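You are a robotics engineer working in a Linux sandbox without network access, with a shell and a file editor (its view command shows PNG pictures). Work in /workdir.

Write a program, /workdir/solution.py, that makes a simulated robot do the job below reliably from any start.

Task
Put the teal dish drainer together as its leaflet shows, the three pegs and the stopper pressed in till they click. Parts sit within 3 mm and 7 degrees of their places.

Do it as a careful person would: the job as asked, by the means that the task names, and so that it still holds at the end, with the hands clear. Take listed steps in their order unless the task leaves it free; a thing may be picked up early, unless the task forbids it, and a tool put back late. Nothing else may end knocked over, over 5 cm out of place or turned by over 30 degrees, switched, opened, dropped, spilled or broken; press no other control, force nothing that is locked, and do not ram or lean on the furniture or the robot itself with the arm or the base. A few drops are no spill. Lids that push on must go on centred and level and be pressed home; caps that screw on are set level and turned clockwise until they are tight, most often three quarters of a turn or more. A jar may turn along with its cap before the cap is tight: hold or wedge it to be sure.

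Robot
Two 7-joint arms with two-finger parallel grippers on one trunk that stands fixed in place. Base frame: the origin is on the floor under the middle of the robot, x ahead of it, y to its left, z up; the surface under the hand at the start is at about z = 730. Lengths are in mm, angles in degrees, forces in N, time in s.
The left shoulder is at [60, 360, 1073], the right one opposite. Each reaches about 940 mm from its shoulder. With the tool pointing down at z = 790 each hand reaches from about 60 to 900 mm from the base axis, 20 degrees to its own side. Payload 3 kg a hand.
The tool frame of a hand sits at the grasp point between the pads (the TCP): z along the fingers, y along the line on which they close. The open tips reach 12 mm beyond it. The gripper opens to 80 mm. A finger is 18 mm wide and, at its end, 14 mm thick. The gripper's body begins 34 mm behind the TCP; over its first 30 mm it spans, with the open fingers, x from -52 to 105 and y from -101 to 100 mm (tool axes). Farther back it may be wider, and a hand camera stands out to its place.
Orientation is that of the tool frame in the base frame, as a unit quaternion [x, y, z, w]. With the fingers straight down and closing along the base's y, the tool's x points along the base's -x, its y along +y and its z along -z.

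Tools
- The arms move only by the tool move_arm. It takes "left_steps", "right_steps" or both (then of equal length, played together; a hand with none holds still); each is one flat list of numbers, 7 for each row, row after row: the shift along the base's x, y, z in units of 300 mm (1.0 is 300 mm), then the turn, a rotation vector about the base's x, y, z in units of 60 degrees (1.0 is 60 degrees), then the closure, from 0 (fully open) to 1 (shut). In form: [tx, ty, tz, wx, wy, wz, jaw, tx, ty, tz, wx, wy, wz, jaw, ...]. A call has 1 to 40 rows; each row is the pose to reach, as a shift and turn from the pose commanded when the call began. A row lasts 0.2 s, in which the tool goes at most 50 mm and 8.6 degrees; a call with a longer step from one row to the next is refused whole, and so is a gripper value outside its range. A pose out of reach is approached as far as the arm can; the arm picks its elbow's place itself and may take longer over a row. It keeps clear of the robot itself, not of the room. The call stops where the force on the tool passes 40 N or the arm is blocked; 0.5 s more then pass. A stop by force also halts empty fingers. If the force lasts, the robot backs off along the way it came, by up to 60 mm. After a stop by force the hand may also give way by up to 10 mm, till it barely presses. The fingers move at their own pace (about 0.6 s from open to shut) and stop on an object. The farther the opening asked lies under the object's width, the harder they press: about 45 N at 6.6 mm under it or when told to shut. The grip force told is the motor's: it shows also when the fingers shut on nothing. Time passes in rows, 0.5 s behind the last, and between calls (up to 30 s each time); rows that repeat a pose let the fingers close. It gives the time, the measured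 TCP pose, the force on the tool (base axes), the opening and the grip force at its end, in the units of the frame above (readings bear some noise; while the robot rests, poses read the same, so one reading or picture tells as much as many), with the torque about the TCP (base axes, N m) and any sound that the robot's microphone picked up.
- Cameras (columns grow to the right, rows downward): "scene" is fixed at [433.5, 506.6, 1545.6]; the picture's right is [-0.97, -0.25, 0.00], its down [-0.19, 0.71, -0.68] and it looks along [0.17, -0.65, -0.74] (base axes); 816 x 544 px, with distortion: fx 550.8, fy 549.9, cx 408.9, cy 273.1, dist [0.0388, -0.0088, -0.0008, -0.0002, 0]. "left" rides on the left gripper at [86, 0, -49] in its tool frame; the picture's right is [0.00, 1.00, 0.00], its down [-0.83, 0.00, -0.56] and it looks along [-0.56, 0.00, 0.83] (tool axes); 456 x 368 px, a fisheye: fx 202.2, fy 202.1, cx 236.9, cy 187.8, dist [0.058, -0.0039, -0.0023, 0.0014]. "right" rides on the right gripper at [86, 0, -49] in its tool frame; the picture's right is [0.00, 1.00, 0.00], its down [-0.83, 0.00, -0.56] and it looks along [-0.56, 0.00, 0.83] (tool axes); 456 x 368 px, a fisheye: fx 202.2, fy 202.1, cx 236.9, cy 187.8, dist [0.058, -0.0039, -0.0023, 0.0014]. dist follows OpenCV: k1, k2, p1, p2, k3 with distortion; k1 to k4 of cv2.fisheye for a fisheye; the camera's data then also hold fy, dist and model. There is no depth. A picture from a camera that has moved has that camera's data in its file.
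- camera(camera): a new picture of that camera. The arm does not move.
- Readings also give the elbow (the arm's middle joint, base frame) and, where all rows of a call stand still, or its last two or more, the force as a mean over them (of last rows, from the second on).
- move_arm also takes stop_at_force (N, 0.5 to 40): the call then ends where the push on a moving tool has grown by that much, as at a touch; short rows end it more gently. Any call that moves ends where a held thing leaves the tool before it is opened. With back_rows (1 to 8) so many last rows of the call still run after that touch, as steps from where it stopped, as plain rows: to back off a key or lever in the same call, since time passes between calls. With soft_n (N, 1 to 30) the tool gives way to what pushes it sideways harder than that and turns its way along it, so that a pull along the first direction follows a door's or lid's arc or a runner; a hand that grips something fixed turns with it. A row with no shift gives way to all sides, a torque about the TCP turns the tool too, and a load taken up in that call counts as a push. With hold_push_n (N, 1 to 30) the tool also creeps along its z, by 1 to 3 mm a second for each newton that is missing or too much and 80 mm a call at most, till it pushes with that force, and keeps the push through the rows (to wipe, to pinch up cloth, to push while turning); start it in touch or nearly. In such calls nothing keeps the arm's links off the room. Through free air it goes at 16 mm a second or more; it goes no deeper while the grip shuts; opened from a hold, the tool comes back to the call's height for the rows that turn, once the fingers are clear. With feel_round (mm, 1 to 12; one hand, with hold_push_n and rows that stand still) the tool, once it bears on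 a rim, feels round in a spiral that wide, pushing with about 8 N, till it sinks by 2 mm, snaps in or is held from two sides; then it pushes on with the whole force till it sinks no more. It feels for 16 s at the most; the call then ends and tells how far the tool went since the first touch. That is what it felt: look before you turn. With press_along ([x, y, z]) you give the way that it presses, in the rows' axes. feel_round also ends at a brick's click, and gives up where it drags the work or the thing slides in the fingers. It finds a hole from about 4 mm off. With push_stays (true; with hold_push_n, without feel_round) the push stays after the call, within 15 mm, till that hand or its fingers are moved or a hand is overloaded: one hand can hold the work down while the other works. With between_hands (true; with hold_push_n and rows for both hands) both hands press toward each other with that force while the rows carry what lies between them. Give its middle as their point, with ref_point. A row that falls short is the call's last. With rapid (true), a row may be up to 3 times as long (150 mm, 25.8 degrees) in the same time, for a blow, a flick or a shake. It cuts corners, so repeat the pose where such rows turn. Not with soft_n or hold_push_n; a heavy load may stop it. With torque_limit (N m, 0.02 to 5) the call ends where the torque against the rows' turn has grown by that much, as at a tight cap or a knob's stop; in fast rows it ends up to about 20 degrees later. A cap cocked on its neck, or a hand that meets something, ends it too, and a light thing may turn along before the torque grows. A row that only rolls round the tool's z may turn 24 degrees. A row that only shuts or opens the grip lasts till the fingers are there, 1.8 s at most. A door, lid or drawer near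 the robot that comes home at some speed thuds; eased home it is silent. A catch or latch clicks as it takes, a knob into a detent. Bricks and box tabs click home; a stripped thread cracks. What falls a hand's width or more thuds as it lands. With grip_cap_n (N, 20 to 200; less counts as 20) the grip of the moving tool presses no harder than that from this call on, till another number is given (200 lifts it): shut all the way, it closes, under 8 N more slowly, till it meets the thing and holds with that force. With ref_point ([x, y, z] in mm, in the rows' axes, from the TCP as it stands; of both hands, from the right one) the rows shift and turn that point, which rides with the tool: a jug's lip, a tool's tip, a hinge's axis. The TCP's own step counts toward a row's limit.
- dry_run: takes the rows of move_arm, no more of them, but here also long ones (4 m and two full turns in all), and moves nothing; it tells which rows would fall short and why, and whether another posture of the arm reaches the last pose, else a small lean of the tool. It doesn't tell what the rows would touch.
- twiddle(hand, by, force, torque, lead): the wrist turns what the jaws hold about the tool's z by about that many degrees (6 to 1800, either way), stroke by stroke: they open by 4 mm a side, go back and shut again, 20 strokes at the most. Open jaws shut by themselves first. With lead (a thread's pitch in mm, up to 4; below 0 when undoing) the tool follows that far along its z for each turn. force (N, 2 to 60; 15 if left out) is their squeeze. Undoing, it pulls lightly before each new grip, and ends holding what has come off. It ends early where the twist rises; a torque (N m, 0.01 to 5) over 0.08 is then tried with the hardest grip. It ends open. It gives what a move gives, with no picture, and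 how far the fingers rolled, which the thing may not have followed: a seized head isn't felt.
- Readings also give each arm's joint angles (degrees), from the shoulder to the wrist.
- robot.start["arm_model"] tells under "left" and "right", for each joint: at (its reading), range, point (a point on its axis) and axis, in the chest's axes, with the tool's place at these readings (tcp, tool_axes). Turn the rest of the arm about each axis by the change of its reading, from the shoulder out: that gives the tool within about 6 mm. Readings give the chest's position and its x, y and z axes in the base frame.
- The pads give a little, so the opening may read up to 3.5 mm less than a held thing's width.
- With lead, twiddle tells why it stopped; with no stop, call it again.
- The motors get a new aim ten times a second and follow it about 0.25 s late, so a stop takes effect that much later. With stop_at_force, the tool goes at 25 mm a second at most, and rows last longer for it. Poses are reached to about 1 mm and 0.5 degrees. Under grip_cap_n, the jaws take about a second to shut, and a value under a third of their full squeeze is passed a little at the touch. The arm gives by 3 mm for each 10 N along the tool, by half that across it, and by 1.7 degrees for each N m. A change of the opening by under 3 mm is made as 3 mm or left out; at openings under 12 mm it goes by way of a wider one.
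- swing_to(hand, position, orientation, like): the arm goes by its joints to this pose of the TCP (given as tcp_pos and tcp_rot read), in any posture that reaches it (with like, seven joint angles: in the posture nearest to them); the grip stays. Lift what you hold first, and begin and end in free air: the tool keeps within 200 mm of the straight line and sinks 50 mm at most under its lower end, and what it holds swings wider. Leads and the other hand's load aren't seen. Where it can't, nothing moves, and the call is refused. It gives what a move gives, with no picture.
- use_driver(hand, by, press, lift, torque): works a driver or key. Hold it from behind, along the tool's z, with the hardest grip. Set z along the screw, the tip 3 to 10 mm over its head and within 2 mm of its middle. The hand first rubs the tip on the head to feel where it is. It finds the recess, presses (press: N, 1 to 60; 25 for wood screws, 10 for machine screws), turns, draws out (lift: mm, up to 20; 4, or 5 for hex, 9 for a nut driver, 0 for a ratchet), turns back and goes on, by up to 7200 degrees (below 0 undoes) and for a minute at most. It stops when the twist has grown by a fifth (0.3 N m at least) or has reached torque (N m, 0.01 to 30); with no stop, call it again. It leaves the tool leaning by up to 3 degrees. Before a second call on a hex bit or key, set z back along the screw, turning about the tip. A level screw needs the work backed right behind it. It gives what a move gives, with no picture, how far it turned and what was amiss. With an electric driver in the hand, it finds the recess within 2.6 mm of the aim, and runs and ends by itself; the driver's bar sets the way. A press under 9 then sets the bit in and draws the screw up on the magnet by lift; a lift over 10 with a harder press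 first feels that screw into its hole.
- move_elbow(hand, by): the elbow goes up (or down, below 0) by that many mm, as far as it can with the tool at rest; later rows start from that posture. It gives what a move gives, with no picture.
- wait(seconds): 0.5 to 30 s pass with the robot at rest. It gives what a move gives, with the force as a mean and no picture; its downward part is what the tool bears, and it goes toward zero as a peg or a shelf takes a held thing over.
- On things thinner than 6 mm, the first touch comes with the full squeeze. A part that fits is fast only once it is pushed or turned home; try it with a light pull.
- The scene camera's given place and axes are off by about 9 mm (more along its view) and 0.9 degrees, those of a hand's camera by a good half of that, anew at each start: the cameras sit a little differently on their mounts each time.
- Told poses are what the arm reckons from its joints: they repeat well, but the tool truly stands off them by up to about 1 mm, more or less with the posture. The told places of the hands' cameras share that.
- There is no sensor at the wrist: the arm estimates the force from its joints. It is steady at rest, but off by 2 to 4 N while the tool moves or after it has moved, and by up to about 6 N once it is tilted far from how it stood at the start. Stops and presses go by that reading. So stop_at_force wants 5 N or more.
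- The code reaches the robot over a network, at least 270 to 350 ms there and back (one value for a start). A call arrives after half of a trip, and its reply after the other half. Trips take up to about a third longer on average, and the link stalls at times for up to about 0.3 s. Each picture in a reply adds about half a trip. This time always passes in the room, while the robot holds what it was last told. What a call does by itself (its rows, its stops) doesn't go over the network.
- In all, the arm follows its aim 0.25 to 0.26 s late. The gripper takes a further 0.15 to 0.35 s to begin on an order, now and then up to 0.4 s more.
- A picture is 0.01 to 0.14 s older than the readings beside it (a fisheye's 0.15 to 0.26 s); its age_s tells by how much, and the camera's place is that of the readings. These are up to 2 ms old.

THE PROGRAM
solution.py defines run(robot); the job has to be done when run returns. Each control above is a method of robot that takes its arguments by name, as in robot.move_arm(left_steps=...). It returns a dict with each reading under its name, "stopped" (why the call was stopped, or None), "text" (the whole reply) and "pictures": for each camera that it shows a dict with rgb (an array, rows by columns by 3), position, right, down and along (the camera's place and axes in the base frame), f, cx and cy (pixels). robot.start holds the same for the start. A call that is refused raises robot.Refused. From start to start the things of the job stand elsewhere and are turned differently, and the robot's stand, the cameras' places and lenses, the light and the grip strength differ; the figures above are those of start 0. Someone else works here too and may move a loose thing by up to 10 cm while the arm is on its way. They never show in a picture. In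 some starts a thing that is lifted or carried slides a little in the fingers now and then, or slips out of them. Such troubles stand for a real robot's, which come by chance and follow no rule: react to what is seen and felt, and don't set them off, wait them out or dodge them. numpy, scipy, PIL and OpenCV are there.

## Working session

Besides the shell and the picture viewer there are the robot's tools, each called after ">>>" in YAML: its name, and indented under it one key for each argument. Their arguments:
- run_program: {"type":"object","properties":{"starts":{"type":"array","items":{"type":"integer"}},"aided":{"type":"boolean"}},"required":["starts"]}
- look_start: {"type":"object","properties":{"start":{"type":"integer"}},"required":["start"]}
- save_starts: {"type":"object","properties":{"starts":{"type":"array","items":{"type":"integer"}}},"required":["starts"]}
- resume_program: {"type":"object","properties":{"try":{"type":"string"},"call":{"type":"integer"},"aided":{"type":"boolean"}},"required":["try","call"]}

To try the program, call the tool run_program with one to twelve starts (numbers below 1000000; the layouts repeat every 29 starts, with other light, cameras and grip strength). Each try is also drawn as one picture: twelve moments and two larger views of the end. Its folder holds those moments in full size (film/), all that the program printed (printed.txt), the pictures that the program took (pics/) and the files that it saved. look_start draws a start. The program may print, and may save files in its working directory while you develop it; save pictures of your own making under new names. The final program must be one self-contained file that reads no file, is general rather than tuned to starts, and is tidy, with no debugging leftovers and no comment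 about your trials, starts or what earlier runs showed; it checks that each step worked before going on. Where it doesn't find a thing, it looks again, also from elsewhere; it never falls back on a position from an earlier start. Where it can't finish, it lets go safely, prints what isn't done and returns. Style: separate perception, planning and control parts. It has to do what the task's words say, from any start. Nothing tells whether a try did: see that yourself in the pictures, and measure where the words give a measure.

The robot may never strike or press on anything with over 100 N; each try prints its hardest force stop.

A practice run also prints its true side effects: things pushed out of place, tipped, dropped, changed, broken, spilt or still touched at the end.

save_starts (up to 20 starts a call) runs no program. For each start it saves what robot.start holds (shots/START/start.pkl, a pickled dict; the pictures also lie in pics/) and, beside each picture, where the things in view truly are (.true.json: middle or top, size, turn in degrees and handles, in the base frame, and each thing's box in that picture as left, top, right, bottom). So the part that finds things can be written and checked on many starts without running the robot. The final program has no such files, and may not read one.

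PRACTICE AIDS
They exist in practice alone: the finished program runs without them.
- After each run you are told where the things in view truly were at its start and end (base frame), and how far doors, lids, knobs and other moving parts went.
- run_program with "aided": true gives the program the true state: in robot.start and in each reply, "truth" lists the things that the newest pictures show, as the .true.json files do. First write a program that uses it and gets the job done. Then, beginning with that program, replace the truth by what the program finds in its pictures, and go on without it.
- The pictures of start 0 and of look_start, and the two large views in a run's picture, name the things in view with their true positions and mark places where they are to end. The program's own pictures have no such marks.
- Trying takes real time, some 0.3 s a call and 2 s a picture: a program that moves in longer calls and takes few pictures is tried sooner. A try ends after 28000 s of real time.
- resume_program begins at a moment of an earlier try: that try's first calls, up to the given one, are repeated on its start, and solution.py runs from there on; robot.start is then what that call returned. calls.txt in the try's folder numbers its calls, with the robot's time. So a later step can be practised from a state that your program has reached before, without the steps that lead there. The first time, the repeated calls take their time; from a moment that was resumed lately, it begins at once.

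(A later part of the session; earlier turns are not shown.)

```bash
cd /workdir && cat src/d_world.py
```

```text
# ======================================================================================================
# Perception: finding things on the table, and keeping track of them
# ======================================================================================================

TABLE = 730.0
CELL = 2.0
AREA_X, AREA_Y = np.arange(330, 1050, CELL), np.arange(-640, 512, CELL)
SURE = 0.42
NOWHERE = shift(-1000)


@dataclass(eq=False)
class Thing:
    """A thing in the room. One that stands in another, its host, has its place in the host's frame."""
    kind: Kind
    place: np.ndarray
    host: "Thing" = None
    home: tuple = None          # the block that it came in, and its place there
    seat: np.ndarray = None     # its seat in its host, once it is built in
    clicked: bool = False
    lost_at: np.ndarray = None  # where its middle was when it was last seen

    @property
    def pose(self):
        return self.host.pose @ self.place if self.host else self.place

    @property
    def root(self):
        """The free-standing thing that it stands in, or itself."""
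        return self.host.root if self.host else self

    @property
    def body(self):
        return self.kind.shape, self.pose

    @property
    def top(self):
        return carry(self.pose, self.kind.shape.corners)[:, 2].max()

    @property
    def missing(self):
        return self.root.place is NOWHERE

    @property
    def stray(self):
        """Whether it is a part that stands neither in something nor as it should on the table."""
        at_rest = self.home is None and gap(self.place, on_table(self.place)) < 2 and tilt_of(self.place) < 5
        return self.host is None and not self.missing and not at_rest

    def lose(self):
        if not self.missing:
            self.lost_at = carry(self.pose, self.kind.middle[:3, 3])
        self.host, self.place, self.seat = None, NOWHERE, None


class Chart:
    """Several views laid over each other on level planes. What truly lies in a plane coincides there.
    A view doesn't count where a blocker stands before a point, or where a look-alike stands before or behind it."""

    def __init__(self, views, blockers=(), look_alikes=()):
        self.views, self.blockers, self.look_alikes, self.layers = views, blockers, look_alikes, {}

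    def shows(self, view, points, hand_margin):
        seen = view.sees(points, self.blockers, hand_margin)
        seen[seen] = ~hidden(view.eye, 3 * points[seen] - 2 * view.eye, self.look_alikes, 2)
        return seen

    def tinted(self, tint, points):
        """For each point, the share of the views that show it in a tint, out of those that count."""
        total, count = 0, 0.3
        for view in self.views:
            seen = self.shows(view, points, 1.5)
            total += seen * ndimage.map_coordinates(getattr(view, tint), view.project(points).T[::-1], order=1)
            count += seen
        return total / count

    def layer(self, name, height):
        if (name, height) not in self.layers:
            points = grid(AREA_X, AREA_Y, [TABLE + height]).reshape(len(AREA_X), len(AREA_Y), 3)
            sparse = points[2::4, 2::4].reshape(-1, 3)
            total, weights = 0, 0.15
            for view in self.views:
                rays = view.eye - sparse
                weight = self.shows(view, sparse, 6) * unit(rays)[:, 2] * 300 ** 2 / (rays * rays).sum(1)
                weight = np.kron(np.minimum(weight, 1).reshape(len(AREA_X) // 4, -1), np.ones((4, 4)))
                at = view.project(points)
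                total = total + weight * (self.edges(view, at) if name == "edges" else look_up(getattr(view, name), at))
                weights = weights + weight
            self.layers[name, height] = (total / weights).astype(np.complex64 if name == "edges" else np.float32)
        return self.layers[name, height]

    @staticmethod
    def edges(view, at):
        """Edge strength and direction, as complex numbers with twice the direction's angle."""
        image = cv2.GaussianBlur(look_up(view.rgb, at), (0, 0), 0.6)
        scale = 8 * (cv2.GaussianBlur(image, (0, 0), 2).mean(2, keepdims=True) + 20)
        squared = (((cv2.Sobel(image, -1, 0, 1) + 1j * cv2.Sobel(image, -1, 1, 0)) / scale) ** 2).sum(2)
        return squared / (np.abs(squared) + 0.05 ** 2)

    def spots(self, tint, barred, count=3):
        """The middles of the largest patches of a tint, outside the barred cells."""
        heights = np.array([4, 12, 21, 30])
        filled = np.dstack([ndimage.binary_opening(self.layer(tint, z) > 0.65) & ~barred for z in heights])
        labels = ndimage.label(filled)[0]
        largest = np.argsort(-np.bincount(labels.ravel())[1:])[:count] + 1
        cells = [np.nonzero(labels == label) for label in largest]
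        return [np.array([AREA_X[i].mean(), AREA_Y[j].mean(), TABLE + heights[k].mean()]) for i, j, k in cells]

    def guesses(self, shape, cues, yaws, count):
        """The level poses at which the shape's outlines and sections match the layers best."""
        stencils = [stencil(shape, *cue) for cue in cues]
        spectra = [fft.fft2(self.layer(*cue).astype(np.complex64)) for cue in cues]
        best, best_yaw = np.full(spectra[0].shape, -9.0), np.zeros(spectra[0].shape)
        step = np.degrees(2 * CELL / max(np.abs(places).max() for places, _ in stencils))
        for yaw in np.arange(yaws[0], yaws[1] + 0.1, step):
            spin, product = np.exp(1j * np.radians(yaw)), 0
            for (name, _), (places, weights), spectrum in zip(cues, stencils, spectra):
                kernel, cells = np.zeros_like(spectrum), np.round(places * spin / CELL)
                np.add.at(kernel, (cells.real.astype(int), cells.imag.astype(int)),
                          weights * (spin ** 2 if name == "edges" else 1))
                product = product + spectrum * fft.fft2(kernel).conj()
            merit = fft.ifft2(product).real
            best_yaw[merit > best] = yaw
            best = np.maximum(best, merit)
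        peaks = np.argwhere(best == ndimage.maximum_filter(best, 11))
        peaks = peaks[np.argsort(-best[tuple(peaks.T)])][:count]
        return [level(AREA_X[i], AREA_Y[j], TABLE, best_yaw[i, j]) for i, j in peaks]


def footprints(bodies, margin):
    """The chart's cells that lie under one of the (shape, pose) bodies, or within a margin of it."""
    covered = np.zeros((len(AREA_X), len(AREA_Y)), np.uint8)
    for shape, pose in bodies:
        cells = (carry(pose, shape.corners)[:, 1::-1] - [AREA_Y[0], AREA_X[0]]) / CELL
        cv2.fillConvexPoly(covered, cv2.convexHull(cells.round().astype(np.int32)), 1)
    return cv2.distanceTransform(1 - covered, cv2.DIST_L2, 5) <= margin / CELL


def from_above(shape):
    """The more or less level edge samples that show from above."""
    samples = shape.shown(2000 * UP)
    return samples[np.abs(samples[:, 5]) < 0.5]


def stencil(shape, layer, height):
    """Places (as complex numbers) and weights that pick the shape out of a chart's layer."""
    if layer == "edges":
        rows = from_above(shape)
        rows = rows[np.abs(rows[:, 2] - height) < 3]
        return rows[:, :2] @ [1, 1j], -(rows[:, 3:5] @ [1, 1j]) ** 2 / len(rows)
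    xs, ys = (np.arange(-limit, limit + 1) for limit in np.abs(shape.corners[:, :2]).max(0).round() + 14)
    places = grid(xs, ys)
    distance = ndimage.distance_transform_edt(~shape.section(places, height).reshape(len(xs), -1)).ravel()
    inside, around = distance == 0, (distance > 4) & (distance < 12)
    return (places @ [1, 1j])[inside | around], (inside / inside.sum() - around / around.sum())[inside | around]


def on_table(pose):
    return level_under(pose, TABLE)


def settle(views, shape, pose, blockers=(), within=6, round_thing=False):
    """Fits a level shape that lies within some mm of the given pose. Gives its pose and its support."""
    degrees = 0 if round_thing else min(20, np.degrees(within / np.abs(shape.corners[:, :2]).max()))
    place = Estimate(pose, (30, 30, 0), (0, 0, 3 * degrees))
    sightings = [Sighting(view, shape, place, blockers) for view in views]
    steps = min(8, round(within / 1.5))
    search(sightings, changes(x=(within, steps), y=(within, steps), rz=(degrees, steps)))
    borne = fit(sightings, (3, 2, 1.5))
    return place.pose, borne


def tumble(views, kind, pose, blockers=(), within=6, degrees=14, trials=3000):
    """Fits a part that may be shifted and turned any way from the given pose. Gives its pose and its support,
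    in which its top and bottom count double, as only they tell which way up it is."""
    shape, turns = kind.shape.at(inverse(kind.middle)), degrees * np.array([1, 1, kind.period > 0])
    place = Estimate(pose @ kind.middle, 3 * within, 3 * turns)
    sightings = [Sighting(view, shape, place, blockers, hand_margin=0.7) for view in views]
    scatter = np.random.default_rng(0).normal(0, 0.5, (trials, 6)) * np.append([within] * 3, np.radians(turns))
    for share in (1, 0.4):
        search(sightings, np.vstack([np.zeros(6), share * scatter]))
    borne = fit(sightings, (3, 2, 1.5, 1.5))
    shape.samples = shape.samples[np.abs(shape.samples[:, 2]) > 0.3 * kind.height]
    for sighting in sightings:
        sighting.select()
    return place.pose @ inverse(kind.middle), (borne + support(sightings)) / 2


def best_views(views, shape, pose, blockers, count=7):
    """The views that show most of a shape, and show it largest."""
    def worth(view):
        return len(Sighting(view, shape, Estimate(pose), blockers).points) / np.linalg.norm(view.eye - pose[:3, 3])
    return sorted(views, key=worth, reverse=True)[:count]


def resting(shape, degrees):
    """How a shape, tipped about its x axis, rests on a level surface."""
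    corners = carry(turn("x", degrees), shape.corners)
    return shift(0, -(corners[:, 1].min() + corners[:, 1].max()) / 2, -corners[:, 2].min()) @ turn("x", degrees)


def lying(chart, kind):
    """Poses at which a bar, on any of its faces and at any height, matches the edges in a chart."""
    found = []
    for degrees, floor in itertools.product((0, 90), (0, FLOOR, 14, 20, 26)):
        rest = raised(resting(kind.shape, degrees), floor)
        shape = kind.shape.at(rest)
        for guess in chart.guesses(shape, [("edges", shape.corners[:, 2].max().round())], (0, 180), 3):
            views = best_views(chart.views, shape, guess, chart.blockers, 5)
            pose, borne = settle(views, shape, guess, chart.blockers, 5)
            found.append((pose @ rest, borne * rests(shape, pose, chart.blockers)))
    return [pose for pose, _ in sorted(found, key=lambda pair: -pair[1])[:6]]


def embed(chart, kind, spot):
    """Poses near a spot, turned any way, at which a part lies most wholly within what all views show in its tint."""
    random = np.random.default_rng(0)
    skin = random.permutation(carry(inverse(kind.middle), kind.shape.skin))[:100]
    step = np.linalg.norm(skin, axis=1).max() / 20
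    cells, corner = grid(*[np.arange(64)] * 3), spot - 32 * step
    near = Chart(best_views(chart.views, kind.shape, frame(spot), chart.blockers, 8), chart.blockers, chart.look_alikes)
    volume = np.concatenate([near.tinted(kind.tint, points) ** 2 * (points[:, 2] > TABLE)
                             for points in np.split(corner + step * cells, 8)])

    def merit(places, turns):
        at = places[:, None] + skin @ turns.as_matrix().transpose(0, 2, 1) / step
        return ndimage.map_coordinates(volume.reshape(64, 64, 64), at.transpose(2, 0, 1), order=1).mean(1)

    places = random.choice(cells, 20000, p=(volume ** 3 + 1e-9) / (volume ** 3 + 1e-9).sum()).astype(float)
    turns = Rotation.random(len(places), random)
    best = np.argsort(-merit(places, turns))[:150]
    for spread in np.geomspace(2, 0.3, 6):
        places = np.repeat(places[best], 30, axis=0) + random.normal(0, spread, (4500, 3))
        turns = Rotation.from_rotvec(random.normal(0, spread / 14, (4500, 3))) * turns[np.repeat(best, 30)]
        merits = merit(places, turns)
        best = merits.reshape(150, 30).argmax(1) + 30 * np.arange(150)
    poses = []
    for k in sorted(best, key=lambda k: -merits[k]):
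        pose = frame(corner + step * places[k], turns[k].as_matrix())
        if merits[k] > max(0.3, 0.8 * merits.max()) and all(abs(pose[:3, 2] @ kept[:3, 2]) < 0.9 for kept in poses):
            poses.append(pose)
    DEBUG.append(("embed", np.round([merits.max()], 2), frame(spot)))
    return [pose @ inverse(kind.middle) for pose in poses[:12]]


def flipped(kind, pose):
    """The pose at which a part lies in the same place, the other way up."""
    return pose @ shift(z=kind.height) @ turn("x", 180)


def rests(shape, pose, bodies):
    """Whether a shape bears on the table or on one of the (shape, pose) bodies, and reaches into none of them."""
    points = carry(pose, shape.skin)
    close, sunk = (points[:, 2].min() < TABLE + margin or any(body.touches(carry(inverse(at), points), margin)
                                                              for body, at in bodies) for margin in (8, -4))
    return close and not sunk


def laid_flat(kind, pose):
    """A fitted pose without its small errors of tilt and height, if it lies flat on the table or in the base."""
    up = pose[2, :3]
    flat = pose @ kind.middle @ nudge([0, 0, 0, *np.cross(unit(up * (np.abs(up) > 0.07)), up)]) @ inverse(kind.middle)
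    lowest = carry(flat, kind.shape.corners)[:, 2].min()
    return next((raised(flat, floor - lowest) for floor in (TABLE, TABLE + FLOOR) if abs(floor - lowest) < 3), pose)


def sits(kind, place, seat):
    """Whether a part's place is close enough to a seat."""
    off = inverse(seat @ kind.middle) @ place @ kind.middle
    turned = abs(wrap(yaw_of(off), 180)) if kind.period else 0
    return np.hypot(*off[:2, 3]) < 2.6 and off[2, 3] < 4 and tilt_of(off) < 5 and turned < 5


def ribs_across(views, pose):
    """The cup's pose, turned by a quarter if need be so that its ribs stand on its x axis."""
    def borne(candidate):
        return support([Sighting(view, RIBS, Estimate(candidate), [(PLAIN_CUP, candidate)]) for view in views])
    return max((pose, pose @ turn("z", 90)), key=borne)


def calibrate(views, guess):
    """Fits the base and the cameras' mounts together. Gives the base's pose and its support in each view."""
    place = Estimate(guess, (30, 30, 0.5), (0.05, 0.05, 10))
    fit([Sighting(view, BASE_OUTLINE, place, hand_margin=8) for view in views], (20, 12, 8, 4), "teal")
    either_way = [Estimate(on_table(place.pose) @ turn("z", yaw), (5, 5, 0.2), (0.05, 0.05, 3)) for yaw in (0, 180)]
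    place = max(either_way, key=lambda way: support([Sighting(view, BASE.shape, way) for view in views]))
    for view in views:
        view.slack = Estimate(np.eye(4), 0.3, 0.05)
    sightings = [Sighting(view, BASE.shape, place) for view in views]
    fit(sightings, (4, 3, 2, 1.5, 1.5))
    for view in views:
        view.slack.fix()
        view.mount.fix()
    return on_table(place.pose), [support([sighting]) for sighting in sightings if len(sighting.points) > 150]


class World:
    """What the robot believes to stand on the table."""

    def __init__(self):
        self.things = []
        self.clutter = np.zeros((len(AREA_X), len(AREA_Y)))
        self.scenery = self.clutter > 0     # where there was clutter from the first

    def stock(self, base_pose):
        """Enters the base, and the things that the kit comes with, so far without places."""
        self.things.append(Thing(BASE, base_pose))
        for kind in LOOSE_KINDS:
            for _ in range(kind.count):
                thing = Thing(kind, NOWHERE)
                self.things += [thing] + [Thing(part, place, thing, (thing, place)) for part, place in kind.riders]

    def all(self, kind):
        return [thing for thing in self.things if thing.kind is kind]

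    def lost(self):
        return [thing for thing in self.things if thing.kind.handling and thing.place is NOWHERE]

    def riders(self, host):
        direct = [thing for thing in self.things if thing.host is host]
        return direct + [rider for thing in direct for rider in self.riders(thing)]

    def bodies(self, without=()):
        return [thing.body for thing in self.things if thing not in without and not thing.missing]

    def besides(self, host):
        return self.bodies([host] + self.riders(host))

    def whole(self, host, origin):
        """The shape of a thing with all that stands in it, in the frame `origin`."""
        shape = Shape()
        for thing in [host] + self.riders(host):
            shape.join(thing.kind.shape, inverse(origin) @ thing.pose)
        return shape

    def open_steps(self):
        """What is still to be built in, in the leaflet's order: the kind of part, its host and its seat."""
        steps = []
        for kind, host_kind, seats in STEPS:
            host = self.all(host_kind)[0]
            free = [seat for seat in seats if not any(part.seat is seat for part in self.all(kind))]
            if kind is DIVIDER:
                free.sort(key=lambda seat: -(host.pose @ seat)[1, 3])
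            steps += [(kind, host, seat) for seat in free]
        return steps

    # ---- From a survey of the whole table

    def update(self, views):
        """Finds out anew where everything is."""
        chart = Chart(views)
        for thing in [thing for thing in self.things if thing.host is None and thing.kind is not LEAFLET]:
            if not self.locate(thing, chart) and thing.kind.handling:
                thing.lose()
        if not self.all(LEAFLET):
            self.locate_leaflet(chart)
        for part in [thing for thing in self.things if thing.host and not thing.missing]:
            if not self.confirm(part, best_views(views, *part.body, self.bodies([part]))):
                for thing in self.riders(part) + [part]:
                    thing.lose()
        self.measure_clutter(views)

    def locate(self, thing, chart):
        """Searches for a thing that stands upright on the table. Tells whether it is there."""
        kind, others = thing.kind, self.besides(thing)
        if not kind.cues:
            return False
        shape = self.whole(thing, thing.place)
        cues = [cue for cue in kind.cues if cue[0] == "edges" or cue[1] < shape.corners[:, 2].max()]
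        guesses = chart.guesses(shape, cues, (0, 360 if len(self.riders(thing)) > 1 else kind.period), 5)
        if kind is BASE:
            guesses = [guesses[0], guesses[0] @ turn("z", 180)]
        if not thing.missing:
            guesses.append(on_table(thing.place))
        found = [settle(chart.views, shape, guess, others, 5, kind.period == 0) for guess in guesses]
        pose, borne = max(found, key=lambda pair: pair[1] * all(gap(pair[0], at) > 18 for _, at in others))
        DEBUG.append((kind.name, [round(b, 2) for _, b in found], pose))
        if borne > kind.sure:
            thing.place = ribs_across(chart.views, pose) if kind is CUP else pose
        return borne > kind.sure

    def locate_leaflet(self, chart):
        """Finds the leaflet by the strip along its foot. If it isn't found, it counts as clutter."""
        guesses = chart.guesses(leaflet_foot_shape(), LEAFLET.cues, (-125, -55), 3)
        found = [settle(chart.views, LEAFLET.shape, guess, self.bodies(), 8) for guess in guesses]
        pose, borne = max(found, key=lambda pair: pair[1])
        DEBUG.append(("leaflet", [round(b, 2) for _, b in found], pose))
        if borne > LEAFLET.sure:
            self.things.append(Thing(LEAFLET, pose))

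    def confirm(self, part, views):
        """Tells whether a part stands in its host as it is believed to."""
        place = Estimate(part.place, 1.5, (1.5, 1.5, 2 if part.kind.period else 0))
        others = self.bodies([part])
        borne = fit([Sighting(view, part.kind.shape, place, others, part.host.pose) for view in views])
        DEBUG.append(("placed", f"{borne:.2f} {part.kind.name[:3]}", inverse(part.place) @ place.pose))
        return borne > SURE and sits(part.kind, place.pose, part.place)

    def chart_for(self, kind, views):
        look_alikes = [thing.body for thing in self.things
                       if kind.tint and kind.tint == thing.kind.tint and not thing.missing]
        return Chart(views, self.bodies(), look_alikes)

    def spots(self, kind, chart):
        """Places where something has the tint of a kind of part, though nothing known of that tint is there."""
        barred = self.scenery | footprints([thing.body for thing in self.all(LEAFLET)], 20)
        barred |= (AREA_X > 920)[:, None] | (np.abs(AREA_Y) > 470)
        return chart.spots(kind.tint, barred) if kind.tint else []

    def find(self, part, views):
        """Searches for a lost part: in its block or a seat, or lying on the table or on the kit."""
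        kind, chart = part.kind, self.chart_for(part.kind, views)

        def fitted(pose, trials=3000, hidden_share=0.6):
            near = best_views(views, kind.shape, pose, chart.blockers)
            pose, borne = tumble(near, kind, pose, chart.blockers, trials=trials)
            shares = chart.tinted(kind.tint, carry(pose, kind.shape.skin)) if kind.tint else 1
            return pose, borne * min(1, np.quantile(shares, hidden_share) / 0.65)

        def best_of(fits, count):
            return sorted((pair for pair in fits if rests(kind.shape, pair[0], chart.blockers)),
                          key=lambda pair: -pair[1])[:count]

        places = [host.pose @ raised(seat, by) for other, host, seat in self.open_steps() if other is kind
                  for by in (0, min(kind.handling.entry, 10))]
        places += [block.pose @ place for block, place in filter(None, [part.home])]
        found = [(pose, borne + 0.03) for place in places for pose, borne in [fitted(place, hidden_share=0.9)]
                 if gap(pose, place) < 7]
        guesses = [] if kind.tint else lying(chart, kind)
        for spot in self.spots(kind, chart):
            poses = embed(chart, kind, spot) + [level(*spot[:2], TABLE + FLOOR / 2)]
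            guesses += poses + [flipped(kind, pose) for pose in poses]
        rough = best_of((fitted(guess, 200) for guess in guesses), 4)
        fine = [fitted(pose) for pose, _ in rough] + [fitted(flipped(kind, pose)) for pose, _ in rough[:2]]
        found += [(laid_flat(kind, pose), borne) for pose, borne in best_of(rough + fine, 1)]
        pose, borne = max(found, key=lambda pair: pair[1], default=(None, 0))
        DEBUG.append(("cands", [(pose[:3, 3].round(), round(tilt_of(pose)), round(borne, 2)) for pose, borne in found+rough+fine], np.eye(4)))
        DEBUG.append(("NOTE find " + kind.name, [round(float(b), 2) for _, b in found], pose if found else np.eye(4)))
        if borne > kind.sure - 0.1:
            part.place = ribs_across(views, pose) if kind is CUP else pose
            self.measure_clutter(views)

    def measure_clutter(self, views):
        """How high things may stand that are no part of the kit: up to where some view sees past them."""
        unknown = ~footprints(self.bodies(), 14)
        chart, standing = Chart(views, self.bodies()), unknown
        self.clutter[:] = 0
        for height, top in itertools.pairwise((3, 14, 28, 44, 62, 85, 115, 150, 270)):
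            filled = ndimage.binary_opening(chart.layer("foreign", height) > 0.5)
            standing = ndimage.binary_dilation(standing, iterations=2) & filled & unknown
            self.clutter[standing] = top
        if not self.scenery.any() and not self.lost():
            self.scenery = ndimage.binary_dilation(self.clutter > 0, iterations=6)

    # ---- From a close look

    def track(self, thing, views, blockers=(), within=6, moves=(np.eye(4),)):
        """Corrects the pose of a free-standing thing, which may have made one of some level moves, from new views.
        Tells whether it is there."""
        ground, round_thing = on_table(thing.place), thing.kind.period == 0 and abs(thing.place[2, 2]) > 0.98
        shape, others = self.whole(thing, ground), self.besides(thing) + list(blockers)
        found = [settle(views, shape, move @ ground, others, within, round_thing) for move in moves]
        pose, borne = max(found, key=lambda pair: pair[1])
        DEBUG.append(("track " + thing.kind.name, round(borne, 2), inverse(moves[-1] @ ground) @ pose))
        if borne > SURE:
            thing.place = pose @ inverse(ground) @ thing.place
        return borne > SURE

    def moved(self, view):
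        """A thing that should be in plain sight in a view but isn't; None if there is none."""
        for thing in self.things:
            if thing.host is None and not thing.missing and thing.kind is not LEAFLET:
                place = Estimate(thing.place, (2, 2, 0), (0, 0, 1))
                sighting = Sighting(view, self.whole(thing, thing.place), place, self.besides(thing))
                if len(sighting.points) > 60 and fit([sighting], (2, 1.5)) < 0.33:
                    return thing
        return None

    def held(self, part, grip, tool, views):
        """Finds how a part sits between the fingers: close to the grip that it was taken with, or sunk
        straight down, or slid along their faces and turned. Gives its sightings, placed in the tool's frame."""
        shape, others = part.kind.shape.at(inverse(grip)), self.bodies()
        depths = np.arange(-2, part.kind.height + FINGERTIP - grip[2, 3] - 1)
        sinking = np.outer(-depths, np.append(tool[2, :3], np.zeros(3)))
        sliding = (sinking[::2, None] + changes(x=(12, 7), ry=(12, 7))).reshape(-1, 6)
        found = []
        for doubt, deltas, shifts, turns in ((0, np.zeros((1, 6)), (0.7, 0.3, 0.3), 0.5),
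                                             (0.05, sinking, (0.7, 0.3, 2), 0.5),
                                             (0.25, sliding, (4, 0.3, 4), (0.5, 4, 0.5))):
            place = Estimate(np.eye(4), shifts, turns)
            sightings = [Sighting(view, shape, place, others, tool, 0.7) for view in views]
            search(sightings, deltas)
            place.moved[:] = 0
            found.append((fit(sightings, (4, 3, 2, 1.5)) - doubt, sightings))
            DEBUG.append(("dheld", round(found[-1][0] + doubt, 2), place.pose))
        borne, sightings = max(found, key=lambda pair: pair[0])
        return sightings if borne > 0.3 else []

    def register(self, host, part, grip, tool, views):
        """Fits a held part and the host that it is to go into together, as the first view, from the holding
        hand, has them. The other arm's reckoning may differ a little. Gives the tool's pose in the part's frame."""
        root, held = host.root, self.held(part, grip, tool, views)
        in_hand = held[0].place if held else Estimate(np.eye(4))
        blockers = [(part.kind.shape, tool @ in_hand.pose @ inverse(grip))]
        for view in views[1:]:
            view.slack = Estimate(np.eye(4), 1.0, 0.15)
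        shape, place = self.whole(root, root.pose), Estimate(root.pose, (2, 2, 0.6), (0.12, 0.12, 1))
        fit(held + [Sighting(view, shape, place, self.besides(root) + blockers) for view in views])
        root.place = on_table(place.pose)
        if host is not root:
            inner = Estimate(level_under(host.place, host.seat[2, 3]), (1.5, 1.5, 0), (0, 0, 2))
            others = self.bodies([host]) + blockers
            fit(held + [Sighting(view, host.kind.shape, inner, others, place.pose) for view in views])
            host.place = inner.pose
        return grip @ inverse(in_hand.pose)


DEBUG = []
```

```bash
cd /workdir && cat src/e_plan.py
```

```text
# ======================================================================================================
# Planning: reach, clearance, routes, grasps and viewpoints
# ======================================================================================================

SIDES = {"left": 1, "right": -1}
SHOULDERS = {side: np.array([60.0, 360.0 * sign, 1073.0]) for side, sign in SIDES.items()}
UPPER_ARM, FOREARM, WRIST_OFFSET, TOOL_LENGTH = 326.0, 393.0, 88.0, 207.0
LONGEST_REACH = 712.0
ROLL_RANGE, ROLL_MIDDLE = 150.0, -45.0      # of the left hand's yaw against the arm's bearing
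LEAST_BEND = 4.0                            # of the tool against the forearm, toward the trunk
DOWN = turn("y", 180)
CAMERA = frame((86, 0, -49), np.array([[0, 1, 0], [-0.8277, 0, -0.5612], [-0.5612, 0, 0.8277]]).T)
MARGINS = (1, 2, 4, 8, 13)
SAG = 22.0                                  # room under a carried part, in case it slides in the fingers
SKYLINE = TABLE + 116                       # hands travel above every loose thing, wherever it may be by then
LOWEST_LOOK = TABLE + 150
ARM_GAP = 25.0
DRAG_OPENING = 56.0
EASY, AWKWARD = 5.0, 8.5                    # costs of a transfer
BOWL = np.vstack([-UP, ring(0.4, -0.92, count=6), ring(0.75, -0.66, count=12), ring(0.97, -0.25, count=14)])
MEETING = np.array([520.0, 0.0, 1000.0])    # where one hand passes a part to the other
APPROACH = 70.0
ASKEW = (0, -25, 25, -55, 55, -85, 85)
SKEWS = (-15, 15, -28, 28, -40, 40)


def other(side):
    return "left" if side == "right" else "right"


def tool_pose(position, yaw=0.0, lean=0.0):
    """The hand pointing down with its camera behind it; a lean swings the fingers forward."""
    return level(*position, yaw) @ turn("y", -lean) @ DOWN


def rest_pose(side):
    return tool_pose((450, 430 * SIDES[side], 1050))


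def wrist_of(side, pose):
    """The wrist's centre, in the posture that brings it nearest to the shoulder."""
    axis = pose[:3, 2]
    flange = pose[:3, 3] - TOOL_LENGTH * axis
    inward = SHOULDERS[side] - flange
    return flange + WRIST_OFFSET * unit(inward - (inward @ axis) * axis)


def elbow_of(side, wrist):
    """The elbow, in the posture that has it on top."""
    length, line = np.linalg.norm(wrist - SHOULDERS[side]), unit(wrist - SHOULDERS[side])
    along = min(UPPER_ARM, (length ** 2 + UPPER_ARM ** 2 - FOREARM ** 2) / (2 * length))
    return SHOULDERS[side] + along * line + np.sqrt(UPPER_ARM ** 2 - along ** 2) * unit(UP - line[2] * line)


def heading(side, pose):
    """The hand's yaw, counted so that the last joint has no stop between two reachable headings."""
    x, y = (pose[:3, 3] - SHOULDERS[side])[:2]
    middle = np.degrees(np.arctan2(y, x)) + ROLL_MIDDLE * SIDES[side]
    upright = (pose @ DOWN)[:3, :3]
    yaw = np.degrees(np.arctan2(upright[1, 0] - upright[0, 1], upright[0, 0] + upright[1, 1]))
    return middle + wrap(yaw - middle), abs(wrap(yaw - middle))


def strain(side, pose):
    """How near the arm is to its limits: 0 at ease, 1 for each limit that it is at, infinite beyond one."""
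    wrist = wrist_of(side, pose)
    stretch = np.linalg.norm(wrist - SHOULDERS[side])
    if not 240 < stretch < LONGEST_REACH or (twist := heading(side, pose)[1]) > ROLL_RANGE:
        return np.inf
    aside = unit(np.cross(UP, wrist - SHOULDERS[side]))
    inward = np.cross(aside, unit(wrist - elbow_of(side, wrist)))
    bend, sideways = np.degrees(np.arcsin(np.clip([inward, aside] @ pose[:3, 2], -1, 1)))
    bend += max(0, abs(sideways) - 30)
    spare = np.array([(LONGEST_REACH - stretch) / 40, (ROLL_RANGE - twist) / 30, (bend - LEAST_BEND) / 12])
    return np.maximum(0, 1 - spare).sum() if spare.min() >= 0 else np.inf


def forearm_spheres(side, pose):
    """Centres and radii of spheres that enclose the wrist, the lobe on its inner side, and the forearm."""
    wrist = wrist_of(side, pose)
    elbow = elbow_of(side, wrist)
    lobe = wrist + 80 * SIDES[side] * unit(np.cross(pose[:3, 2], wrist - SHOULDERS[side]))
    centres = np.vstack([lobe, lobe + 90 * unit(elbow - wrist), np.linspace(wrist, elbow, 5)])
    return centres, np.array([60, 50, 65, 65, 70, 75, 75])


def arm_spheres(side, pose):
    """Centres and radii of spheres that enclose the hand and the forearm."""
    hand = np.array([(0, -30, -15, 38), (0, 30, -15, 38), (95, 0, -65, 32), (-35, 0, -63, 28), (0, -50, -137, 58),
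                     (0, 50, -137, 58), (0, 0, -TOOL_LENGTH, 75)] + [(0, y, -73, 48) for y in (-70, -25, 25, 70)])
    centres, radii = forearm_spheres(side, pose)
    return np.vstack([carry(pose, hand[:, :3]), centres]), np.append(hand[:, 3], radii)


def arm_gap(spheres, others):
    distances = np.linalg.norm(spheres[0][:, None] - others[0], axis=2)
    return (distances - spheres[1][:, None] - others[1]).min()


@cache
def hand_points(opening):
    """Points on the fingers, and on the rest of the hand."""
    return np.vstack([Solid(corners).skin(2.5) for corners in hand_solids(opening)[0]]), palm_points()


@cache
def palm_points():
    return np.vstack([Solid(corners).skin(7.0) for corners in hand_solids(0)[1]])


class Relief:
    """The height of everything on the table, in cells of a millimetre."""
    ORIGIN, SIZE = np.array([250, -750]), np.array([950, 1400])

    def __init__(self, world, without=()):
        heights = np.zeros(self.SIZE, np.float32)
        clutter = np.kron(ndimage.maximum_filter(world.clutter, 5), np.ones((int(CELL), int(CELL))))
        x, y = (np.array([AREA_X[0], AREA_Y[0]]) - self.ORIGIN).astype(int)
        heights[x:x + clutter.shape[0], y:y + clutter.shape[1]] = clutter
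        heights += TABLE
        for shape, pose in world.bodies(without):
            for solid in (solid.at(pose) for solid in shape.solids):
                low, high = self.cells(solid.corners.min(0)), self.cells(solid.corners.max(0))
                cells = grid(np.arange(low[0], high[0] + 1), np.arange(low[1], high[1] + 1))
                under, top = solid.span(cells + self.ORIGIN)
                np.maximum.at(heights, tuple(cells[top >= under].T), top[top >= under].astype(np.float32))
        self.grown = {}
        for smaller, margin in itertools.pairwise((0,) + MARGINS):
            disc = cv2.getStructuringElement(cv2.MORPH_ELLIPSE, (2 * (margin - smaller) + 1,) * 2)
            heights = self.grown[margin] = cv2.dilate(heights, disc)

    def cells(self, points):
        return np.clip(np.round(points[..., :2] - self.ORIGIN).astype(int), 0, self.SIZE - 1)

    def room(self, points, headroom):
        """The widest of the margins that the points keep to all sides; 0 if they keep none."""
        cells, lowest = tuple(self.cells(points).T), points[:, 2] - headroom
        return next((margin for margin in MARGINS[::-1] if (lowest > self.grown[margin][cells]).all()), 0)

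    def spares_forearm(self, side, pose):
        centres, radii = forearm_spheres(side, pose)
        return self.room((centres[:, None] + radii[:, None, None] * BOWL).reshape(-1, 3), 8) == MARGINS[-1]

    def crowding(self, pose, opening):
        """A cost for how tightly the hand fits at a pose, and on the way straight down to it."""
        fingers, rest = hand_points(round(opening))
        finger_room = self.room(carry(pose, fingers), 1.0)
        palm_room = finger_room and self.room(carry(pose, rest), 4.0)
        return 3 / finger_room + 12 / palm_room if palm_room >= 4 else np.inf


def glide(side, start, goal, stride=45.0):
    """The poses on a straight move, a row apart, turning the way that the last joint allows."""
    yaws = heading(side, start)[0], heading(side, goal)[0]
    first, last = (turn("z", -yaw) @ pose for yaw, pose in zip(yaws, (start, goal)))
    swing = rotation_between(first, last)
    count = int(max(gap(start, goal) / stride, (abs(yaws[1] - yaws[0]) + np.linalg.norm(swing)) / 7.5)) + 1
    poses = []
    for share in np.arange(1, count + 1) / count:
        pose = turn("z", np.interp(share, (0, 1), yaws)) @ turn(swing, share * np.linalg.norm(swing)) @ first
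        poses.append(frame(start[:3, 3] + share * (goal - start)[:3, 3], pose[:3, :3]))
    return poses


def route(side, start, goal, relief, opening, other_arm, load=None):
    """Corners of a way that goes straight up from the start, across clear of everything, and straight down
    to the goal; None if there is none. `load` holds the points of a carried part, in the tool frame."""
    hand = np.vstack(hand_points(round(opening)))[::3]
    everything = hand if load is None else np.vstack([hand, load])

    def free(corners):
        if any(carry(pose, everything)[:, 2].min() < SKYLINE for pose in corners):
            return False
        if not all(np.isfinite(strain(side, pose)) for pose in corners[1:]):
            return False
        for pose in [corners[0]] + [p for pair in itertools.pairwise(corners) for p in glide(side, *pair, 15)]:
            if relief.room(carry(pose, hand), 15) < 8 or arm_gap(arm_spheres(side, pose), other_arm) < ARM_GAP:
                return False
            if load is not None and relief.room(carry(pose, load), SAG) < 8:
                return False
            stretch = np.linalg.norm(wrist_of(side, pose) - SHOULDERS[side])
            if stretch > LONGEST_REACH + 3 or not relief.spares_forearm(side, pose):
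                return False
        return True

    def drawn_in(pose, by):
        return frame(by * unit((SHOULDERS[side] - pose[:3, 3]) * [1, 1, 0])) @ pose

    ends = start[2, 3], goal[2, 3]
    for detour in (0, 80, 160):
        for z in np.arange(min(ends), max(*ends, 1010) + 20, 15):
            first, last = at_height(start, max(z, ends[0])), at_height(goal, max(z, ends[1]))
            corners = [first, drawn_in(first, detour), drawn_in(last, detour), last] if detour else [first, last]
            if free(corners):
                return corners + [goal]
    return None


@dataclass
class Transfer:
    """One way to take a part and to put it into a seat."""
    cost: float
    side: str
    part: Thing
    grip: np.ndarray        # the tool's pose in the part's frame
    opening: float
    goal: np.ndarray        # the part's place in its new host: the seat, or the seat turned round


@dataclass
class Pinch:
    """One way to pick a part up as it lies."""
    cost: float
    side: str
    part: Thing
    grip: np.ndarray
    opening: float
    width: float
    swing: np.ndarray       # how the closing fingers turn the part square to themselves, in its frame


@dataclass
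class Rescue:
    """One way to pick up a fallen part, and to pass it to the other hand for a transfer."""
    pinch: Pinch
    meeting: np.ndarray     # the part's pose while it is passed
    transfer: Transfer


@dataclass
class Drag:
    """One way to slide a part under the fingertips. Its footing is a level frame under its middle."""
    cost: float
    side: str
    part: Thing
    footing: np.ndarray     # in the part's frame
    touch: np.ndarray       # the tool's pose on the footing
    opening: float
    goal: np.ndarray        # of the footing


def grips(kind, leans):
    """The ways to hold a kind of part, each with a cost."""
    handling = kind.handling
    for spin, lean in grid(np.arange(0, 360, kind.period or 15), leans):
        for (rank, height), offset in itertools.product(enumerate(handling.heights), handling.offsets):
            dip = FINGERTIP * (np.cos(np.radians(lean)) - 1) + 9 * abs(np.sin(np.radians(lean)))
            yield 0.5 * rank + abs(lean) / 12 + abs(offset) / 25, tool_pose((offset, 0, height + dip), spin, lean)


class Judge:
    """Rates poses of the hands over one relief, and remembers its ratings."""

    def __init__(self, relief):
        self.relief, self.known = relief, {}

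    def cost(self, side, pose, opening):
        key = side, opening, (pose.round(2) + 0.0).tobytes()
            cost = strain(side, pose)
            if np.isfinite(cost):
                cost += strain(side, raised(pose, 70)) + self.relief.crowding(pose, opening)
            if np.isfinite(cost) and not self.relief.spares_forearm(side, pose):
                cost = np.inf
            self.known[key] = cost

    def takings(self, kind, pose, leans):
        """The feasible ways to take a part that stands at a pose: cost, side, grip and opening."""
        for (cost, grip), side in itertools.product(grips(kind, leans), SIDES):
            tool = pose @ grip
            if np.isinf(strain(side, tool)):
                continue
            crowding, opening = min((self.cost(side, tool, opening) + 0.6 * rank, opening)
                                    for rank, opening in enumerate(kind.handling.openings))
            if np.isfinite(crowding):
                yield cost + crowding + max(0, -tool[1, 3] * SIDES[side]) / 100, side, grip, opening

    def setting(self, side, kind, grip, seat, yaw_before):
        """The best turn about its z axis for a held part to go into a seat: the cost, and that turn."""
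        ways = []
        for spin in np.arange(0, 360, 180 if kind.period else 15):
            tool = seat @ turn("z", spin) @ grip
            cost = self.cost(side, tool, kind.handling.width + 1)
            ways.append((cost + abs(heading(side, tool)[0] - yaw_before) / 150 if np.isfinite(cost) else cost, spin))
        return min(ways)


def transfers(world, parts, host, seat):
    """The ways to bring one of the parts into a seat: easy upright ones first, then the others by their cost."""
    judge, found = Judge(Relief(world)), []
    cleared = Judge(Relief(world, parts)) if parts[0].stray else judge
    for leans, limit in (((0,), EASY), ((-10, 10, -20, 20, -30, 30), np.inf)):
        for part in parts:
            for cost, side, grip, opening in judge.takings(part.kind, part.pose, leans):
                yaw = heading(side, part.pose @ grip)[0]
                more, spin = cleared.setting(side, part.kind, grip, host.pose @ seat, yaw)
                found.append(Transfer(cost + more, side, part, grip, opening, seat @ turn("z", spin)))
        found.sort(key=lambda transfer: transfer.cost)
        while found and found[0].cost < limit:
            yield found.pop(0)


def pinch_frames(kind, pose, skews):
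    """The grips that close more or less level across a part that lies at a pose: cost, grip, width and swing."""
    up, spins = pose[2, :3], np.arange(0, 360 if kind.period else 180, kind.period or 15)
    for x, z, axis, width in kind.pinches:
        for spin, way in itertools.product(spins if x or axis != "z" else (0,), (-1, 1)):
            turned = turn("z", spin)
            point, closing = carry(turned, (x, 0, z)), way * turned[:3, "xyz".index(axis)]
            if abs(up @ closing) > 0.4:
                continue
            down = unit((up @ closing) * closing - up)
            upright = frame(point, np.column_stack([np.cross(closing, down), closing, down]))
            for lean, skew in itertools.product((0, -15, 15, -30, 30, -45, 45), skews):
                cost = 8 * abs(up @ closing) + abs(lean) / 15 + abs(skew) / 8
                yield cost, upright @ turn("y", lean), width, frame(point) @ turn(up, skew) @ frame(-point)


def pinchings(judge, cleared, part, pose, skews=(0,)):
    """The feasible ways to pinch a part that lies at a pose. `cleared` judges without the part, as the fingers
    also need room to close. Fingers that come askew turn the part as they close, which needs room too."""
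    def rating(side, tool, opening, width):
        cost = judge.cost(side, tool, opening)
        return cost if np.isfinite(cost) and cleared.relief.room(carry(tool, hand_points(width)[0]), 1.0) else np.inf

    for cost, deepest, width, swing in pinch_frames(part.kind, pose, skews):
        askew = not np.allclose(swing, np.eye(4))
        if askew and not cleared.relief.room(carry(pose @ swing, part.kind.shape.skin), -3):
            continue
        for side, gape in itertools.product(SIDES, (36, 24) if askew else (22, 12, 6)):
            opening, best = min(80, width + gape), None
            for back in np.arange(11.5, -0.1, -1 if width > 10 else -0.5):
                grip = deepest @ shift(z=-back)
                more = rating(side, pose @ swing @ grip, opening, width)
                if np.isinf(more):
                    break
                way = Pinch(cost + more + back / 2 + 10 / gape, side, part, grip, opening, width, swing)
                best = way if not best or way.cost < best.cost else best
            if best:
                yield best


def pinches(world, part):
    """The ways to pick a free-lying part up, the best first."""
    judge, cleared = Judge(Relief(world)), Judge(Relief(world, [part]))
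    ways = list(pinchings(judge, cleared, part, part.pose)) or list(pinchings(judge, cleared, part, part.pose, SKEWS))
    ways += [Pinch(cost, side, part, grip, opening, part.kind.handling.width, np.eye(4))
             for cost, side, grip, opening in judge.takings(part.kind, part.pose, (0, -20, 20))]
    return sorted(ways, key=lambda way: way.cost)


def hands_clear(grip, opening, other_grip, other_opening):
    """Whether two hands can come to their grips on one part, and leave them."""
    hand, points = hand_shape(round(opening)), np.vstack(hand_points(round(other_opening)))
    return not any(hand.touches(carry(shift(z=back) @ inverse(grip) @ other_grip @ shift(z=-other_back), points), 3)
                   for back, other_back in ((0, 0), (0, 15), (0, 35), (15, 0), (35, 0)))


def meetings(side, grip, other_grip):
    """The part's poses at which one hand can pass it to the other, each from its own side: cost and pose."""
    inward = unit(grip[:3, 2] - other_grip[:3, 2])
    middle = -grip[:3, 2] - other_grip[:3, 2] + 0.2 * grip[:3, 0]
    top = unit(middle - (middle @ inward) * inward)
    across = -SIDES[side] * inward
    axes = np.array([np.cross(across, top), across, top])
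    for yaw, roll in itertools.product((0, -30, 30), (0, -30, 30)):
        pose = frame(MEETING) @ turn("z", yaw) @ turn("y", roll) @ frame(axes=axes)
        tools = {side: pose @ grip, other(side): pose @ other_grip}
        cost = sum(strain(hand, tool) + heading(hand, tool)[1] / 100 for hand, tool in tools.items())
        if np.isfinite(cost) and arm_gap(*(forearm_spheres(*pair) for pair in tools.items())) > ARM_GAP:
            yield cost + (abs(yaw) + abs(roll)) / 100, pose


def rescues(world, ways, host, seat):
    """The ways to follow one of the ways to pinch a part with a transfer by the other hand."""
    cleared = Judge(Relief(world, [way.part for way in ways[:1]]))
    for pinch in ways[:60]:
        kind, taker, found = pinch.part.kind, other(pinch.side), []
        for cost, grip in grips(kind, (0,)):
            more, spin = cleared.setting(taker, kind, grip, host.pose @ seat, 0)
            for opening in kind.handling.openings if np.isfinite(more) else ():
                if hands_clear(pinch.grip, pinch.width + 10, grip, opening):
                    goal = seat @ turn("z", spin)
                    transfer = Transfer(cost + more - opening / 10, taker, pinch.part, grip, opening, goal)
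                    found += [(transfer.cost + strained, Rescue(pinch, meeting, transfer))
                              for strained, meeting in meetings(pinch.side, pinch.grip, grip)]
                    break
        yield from (rescue for _, rescue in sorted(found, key=lambda pair: pair[0])[:3])


def can_be_brought(world, part, host, seat):
    """Whether a part, were it in the world too, could be brought into a seat by one hand or by both."""
    world = copy.copy(world)
    world.things = world.things + [part]
    return any(transfers(world, [part], host, seat)) or any(rescues(world, pinches(world, part), host, seat))


def thumbs(world, part):
    """The ways to set the shut fingertips on top of a part, the best first: side and the tool's pose in its frame."""
    judge, ways = Judge(Relief(world, [part])), []
    for side, spin in itertools.product(SIDES, range(0, 360, 15)):
        touch = tool_pose((0, 0, part.kind.height + FINGERTIP), spin)
        tool = part.pose @ touch
        cost = judge.cost(side, tool, 0) + heading(side, tool)[1] / 200 + gap(tool, rest_pose(side)) / 300
        ways.append((cost, side, touch))
    return [(side, touch) for cost, side, touch in sorted(ways, key=lambda way: way[0]) if np.isfinite(cost)]


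def free_spots(world, side, part, grip, stance):
    """Poses at which a held part can be set down on the table, tilted as in `stance`, the roomiest first."""
    judge, kind, tipped = Judge(Relief(world, [part])), part.kind, frame(axes=stance[:3, :3])
    points = np.vstack([kind.shape.corners, carry(grip @ shift(z=1.5), hand_points(80)[0])])
    tipped[:3, 3] = -np.append((tipped @ kind.middle)[:2, 3], carry(tipped, points)[:, 2].min())
    heights = judge.relief.grown[1]
    room = np.minimum(ndimage.distance_transform_edt(heights < TABLE + 40),
                      ndimage.distance_transform_edt(heights < TABLE + 3) + 50).clip(max=135)
    places = grid(np.arange(420, 760, 30), np.arange(-400, 401, 32))
    for x, y in sorted(places, key=lambda at: np.hypot(at[0] - 550, at[1]) / 12 - room[tuple(judge.relief.cells(at))]):
        for yaw in range(0, 360, 45):
            pose = level(x, y, TABLE, yaw) @ tipped
            if judge.relief.room(carry(pose, kind.shape.skin) + UP, 0) == MARGINS[-1]:
                if judge.cost(side, pose @ grip, 80) < 5:
                    yield pose


def slide(start, goal, stride):
    """The level poses on a straight slide from one to another."""
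    yaw = wrap(yaw_of(goal) - yaw_of(start))
    count = int((gap(start, goal) + 1.5 * abs(yaw)) / stride) + 1
    return [frame(share * (goal - start)[:3, 3]) @ start @ turn("z", share * yaw)
            for share in np.arange(1, count + 1) / count]


def touches(footing, half_length, top, turning):
    """The ways to set the fingertips on a part that lies along a footing's x axis: cost, side, the tool's pose
    on the footing, and opening. Open fingers in line with the part can turn it; shut ones reach farther."""
    ways = [(abs(lean) / 25 + abs(offset) / 25, side, offset, spin, lean, DRAG_OPENING)
            for side, offset, spin, lean in itertools.product(SIDES, (0, -30, 30), (-90, 90), range(-35, 36, 7))
            if abs(offset) + 42 < half_length]
    for side, offset, askew in itertools.product(() if turning else SIDES, (0, -35, 35, -65, 65), ASKEW):
        x, y = carry(inverse(footing), SHOULDERS[side])[:2]
        spin = np.degrees(np.arctan2(-y, offset - x)) + askew
        for lean in (14, 26, -14, -26, -35, -43) if abs(offset) + 10 < half_length else ():
            cost = 1 + abs(lean) / 25 + abs(offset) / 40 + abs(askew) / 50
            ways.append((cost, side, offset, spin + 180 * (lean < 0), lean, 0))
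    for cost, side, offset, spin, lean, opening in sorted(ways):
        tip = shift(-9 * np.sign(lean), 0, -FINGERTIP)
        yield cost, side, tool_pose((offset, 0, top), spin, lean) @ tip, opening


class Dragging:
    """Plans how to slide a low part to where a hand can take it easily. One that would roll goes lengthways."""
    STEP, TURN, FARTHEST = 20.0, 15.0, 7.0
    MOVES = [(x, y, 0) for x in (-1, 0, 1) for y in (-1, 0, 1) if x or y] + [(0, 0, -1), (0, 0, 1)]

    def __init__(self, world, part):
        self.part, self.judge = part, Judge(Relief(world, [part]))
        skin, lying_down = part.kind.shape.skin, abs(part.pose[2, 2]) < 0.7 and part.kind not in (RAIL, DIVIDER)
        along = part.pose[:2, 2 if lying_down else 0]
        self.start = level(*(part.pose @ part.kind.middle)[:2, 3], TABLE, np.degrees(np.arctan2(*along[::-1])))
        self.lie = inverse(self.start) @ part.pose
        self.points = carry(self.lie, skin)
        self.size = self.points[:, 0].max(), self.points[np.hypot(*self.points[:, :2].T) < 12, 2].max(initial=0)
        self.moves = [(-1, 0, 0), (1, 0, 0)] if lying_down and not part.kind.period else self.MOVES

    def footing(self, node):
        return self.start @ level(self.STEP * node[0], self.STEP * node[1], 0, self.TURN * node[2])

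    def room(self, footing):
        on_table = 380 < footing[0, 3] < 950 and abs(footing[1, 3]) < 420
        return self.judge.relief.room(carry(footing, self.points), -3) if on_table else 0

    def ease(self, footing):
        """The least cost of taking the part up from there."""
        judge, pose = self.judge, footing @ self.lie
        costs = [way[0] for way in judge.takings(self.part.kind, pose, (0,))]
        return min(costs or [way.cost for way in pinchings(judge, judge, self.part, pose)], default=np.inf)

    def stretch(self, start, goal):
        """The ways to make one straight slide."""
        way = slide(start, goal, 14)
        if min(map(self.room, way)) >= min(4, max(1, self.room(start))):
            for cost, side, touch, opening in touches(start, *self.size, abs(wrap(yaw_of(goal) - yaw_of(start))) > 1):
                costs = (self.judge.cost(side, footing @ touch, opening) for footing in [start] + way[::-1])
                if all(map(np.isfinite, costs)):
                    cost += self.judge.cost(side, start @ touch, opening)
                    yield Drag(cost, side, self.part, inverse(self.lie), touch, opening, goal)

    def search(self):
        """The cheapest way over a lattice of footings: its cost, and its footings after the first."""
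        best, frontier, done = (np.inf, []), [(0, [(0, 0, 0)])], set()
        while frontier and frontier[0][0] < min(self.FARTHEST, best[0] - 3):
            cost, nodes = heapq.heappop(frontier)
            footing = self.footing(nodes[-1])
            if nodes[-1] in done or len(nodes) > 1 and not any(self.stretch(self.footing(nodes[-2]), footing)):
                continue
            done.add(nodes[-1])
            if len(nodes) > 1 and self.room(footing) >= 8 and (total := cost + 2 * self.ease(footing)) < best[0]:
                best = total, [self.footing(node) for node in nodes[1:]]
            for move in self.moves:
                price = 0.3 * np.hypot(*move[:2]) + 0.6 * abs(move[2]) + 1 / max(self.room(footing), 1)
                heapq.heappush(frontier, (cost + price, nodes + [tuple(np.add(nodes[-1], move))]))
        return best


def drags(world, parts):
    """The ways to make the first stretch of the easiest slide of one of the parts, the best first."""
    planners = [Dragging(world, part) for part in parts if part.top < TABLE + 60]
    for (_, footings), planner in sorted(((each.search(), each) for each in planners), key=lambda pair: pair[0][0]):
        for goal in footings[::-1]:
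            if ways := sorted(planner.stretch(planner.start, goal), key=lambda drag: drag.cost):
                return ways
    return []


def aimed(target, yaw, lean, distance, below_axis=0.0):
    """The tool's pose at which its camera has the target that far off, some degrees under its axis."""
    camera = tool_pose((0, 0, 0), yaw, lean) @ CAMERA
    sight = (camera @ turn("x", -below_axis))[:3, 2]
    return tool_pose(np.asarray(target) - distance * sight - camera[:3, 3], yaw, lean)


def lookout(target, yaw, lean, distance):
    """A pose aimed at a target, raised if need be so that the hand stays clear of whatever stands there."""
    pose = aimed(target, yaw, lean, distance)
    return at_height(pose, max(pose[2, 3], LOWEST_LOOK))


def viewpoints(side, kind, pose, holder, world, relief):
    """Poses from which a hand's camera sees a part from the side while the other hand, at the pose
    `holder`, holds it. The best come first."""
    middle = carry(pose, (0, 0, 0.4 * kind.height))
    blockers = [(hand_shape(round(kind.handling.width)), holder)] + world.bodies()
    other_arm, found = arm_spheres(other(side), holder), []
    tilts = (8, -12), (25, -2)
    for yaw, (lean, below_axis), distance in itertools.product(range(0, 360, 15), tilts, (270, 320, 380)):
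        tool = aimed(middle, yaw, lean, distance, below_axis)
        cost = strain(side, tool)
        if np.isinf(cost) or arm_gap(arm_spheres(side, tool), other_arm) < ARM_GAP + 10:
            continue
        if relief.room(carry(tool, np.vstack(hand_points(80))), 20) == MARGINS[-1]:
            eye = (tool @ CAMERA)[:3, 3]
            points = carry(pose, kind.shape.shown(carry(inverse(pose), eye))[:, :3])
            seen = 1 - hidden(eye, points, blockers, 1).mean()
            sideways = min(0.85, abs(unit((eye - middle)[:2]) @ holder[:2, 1]))
            found.append((cost + distance / 100 - 4 * seen - 3 * sideways, tool))
    return [tool for _, tool in sorted(found, key=lambda pair: pair[0])]
```

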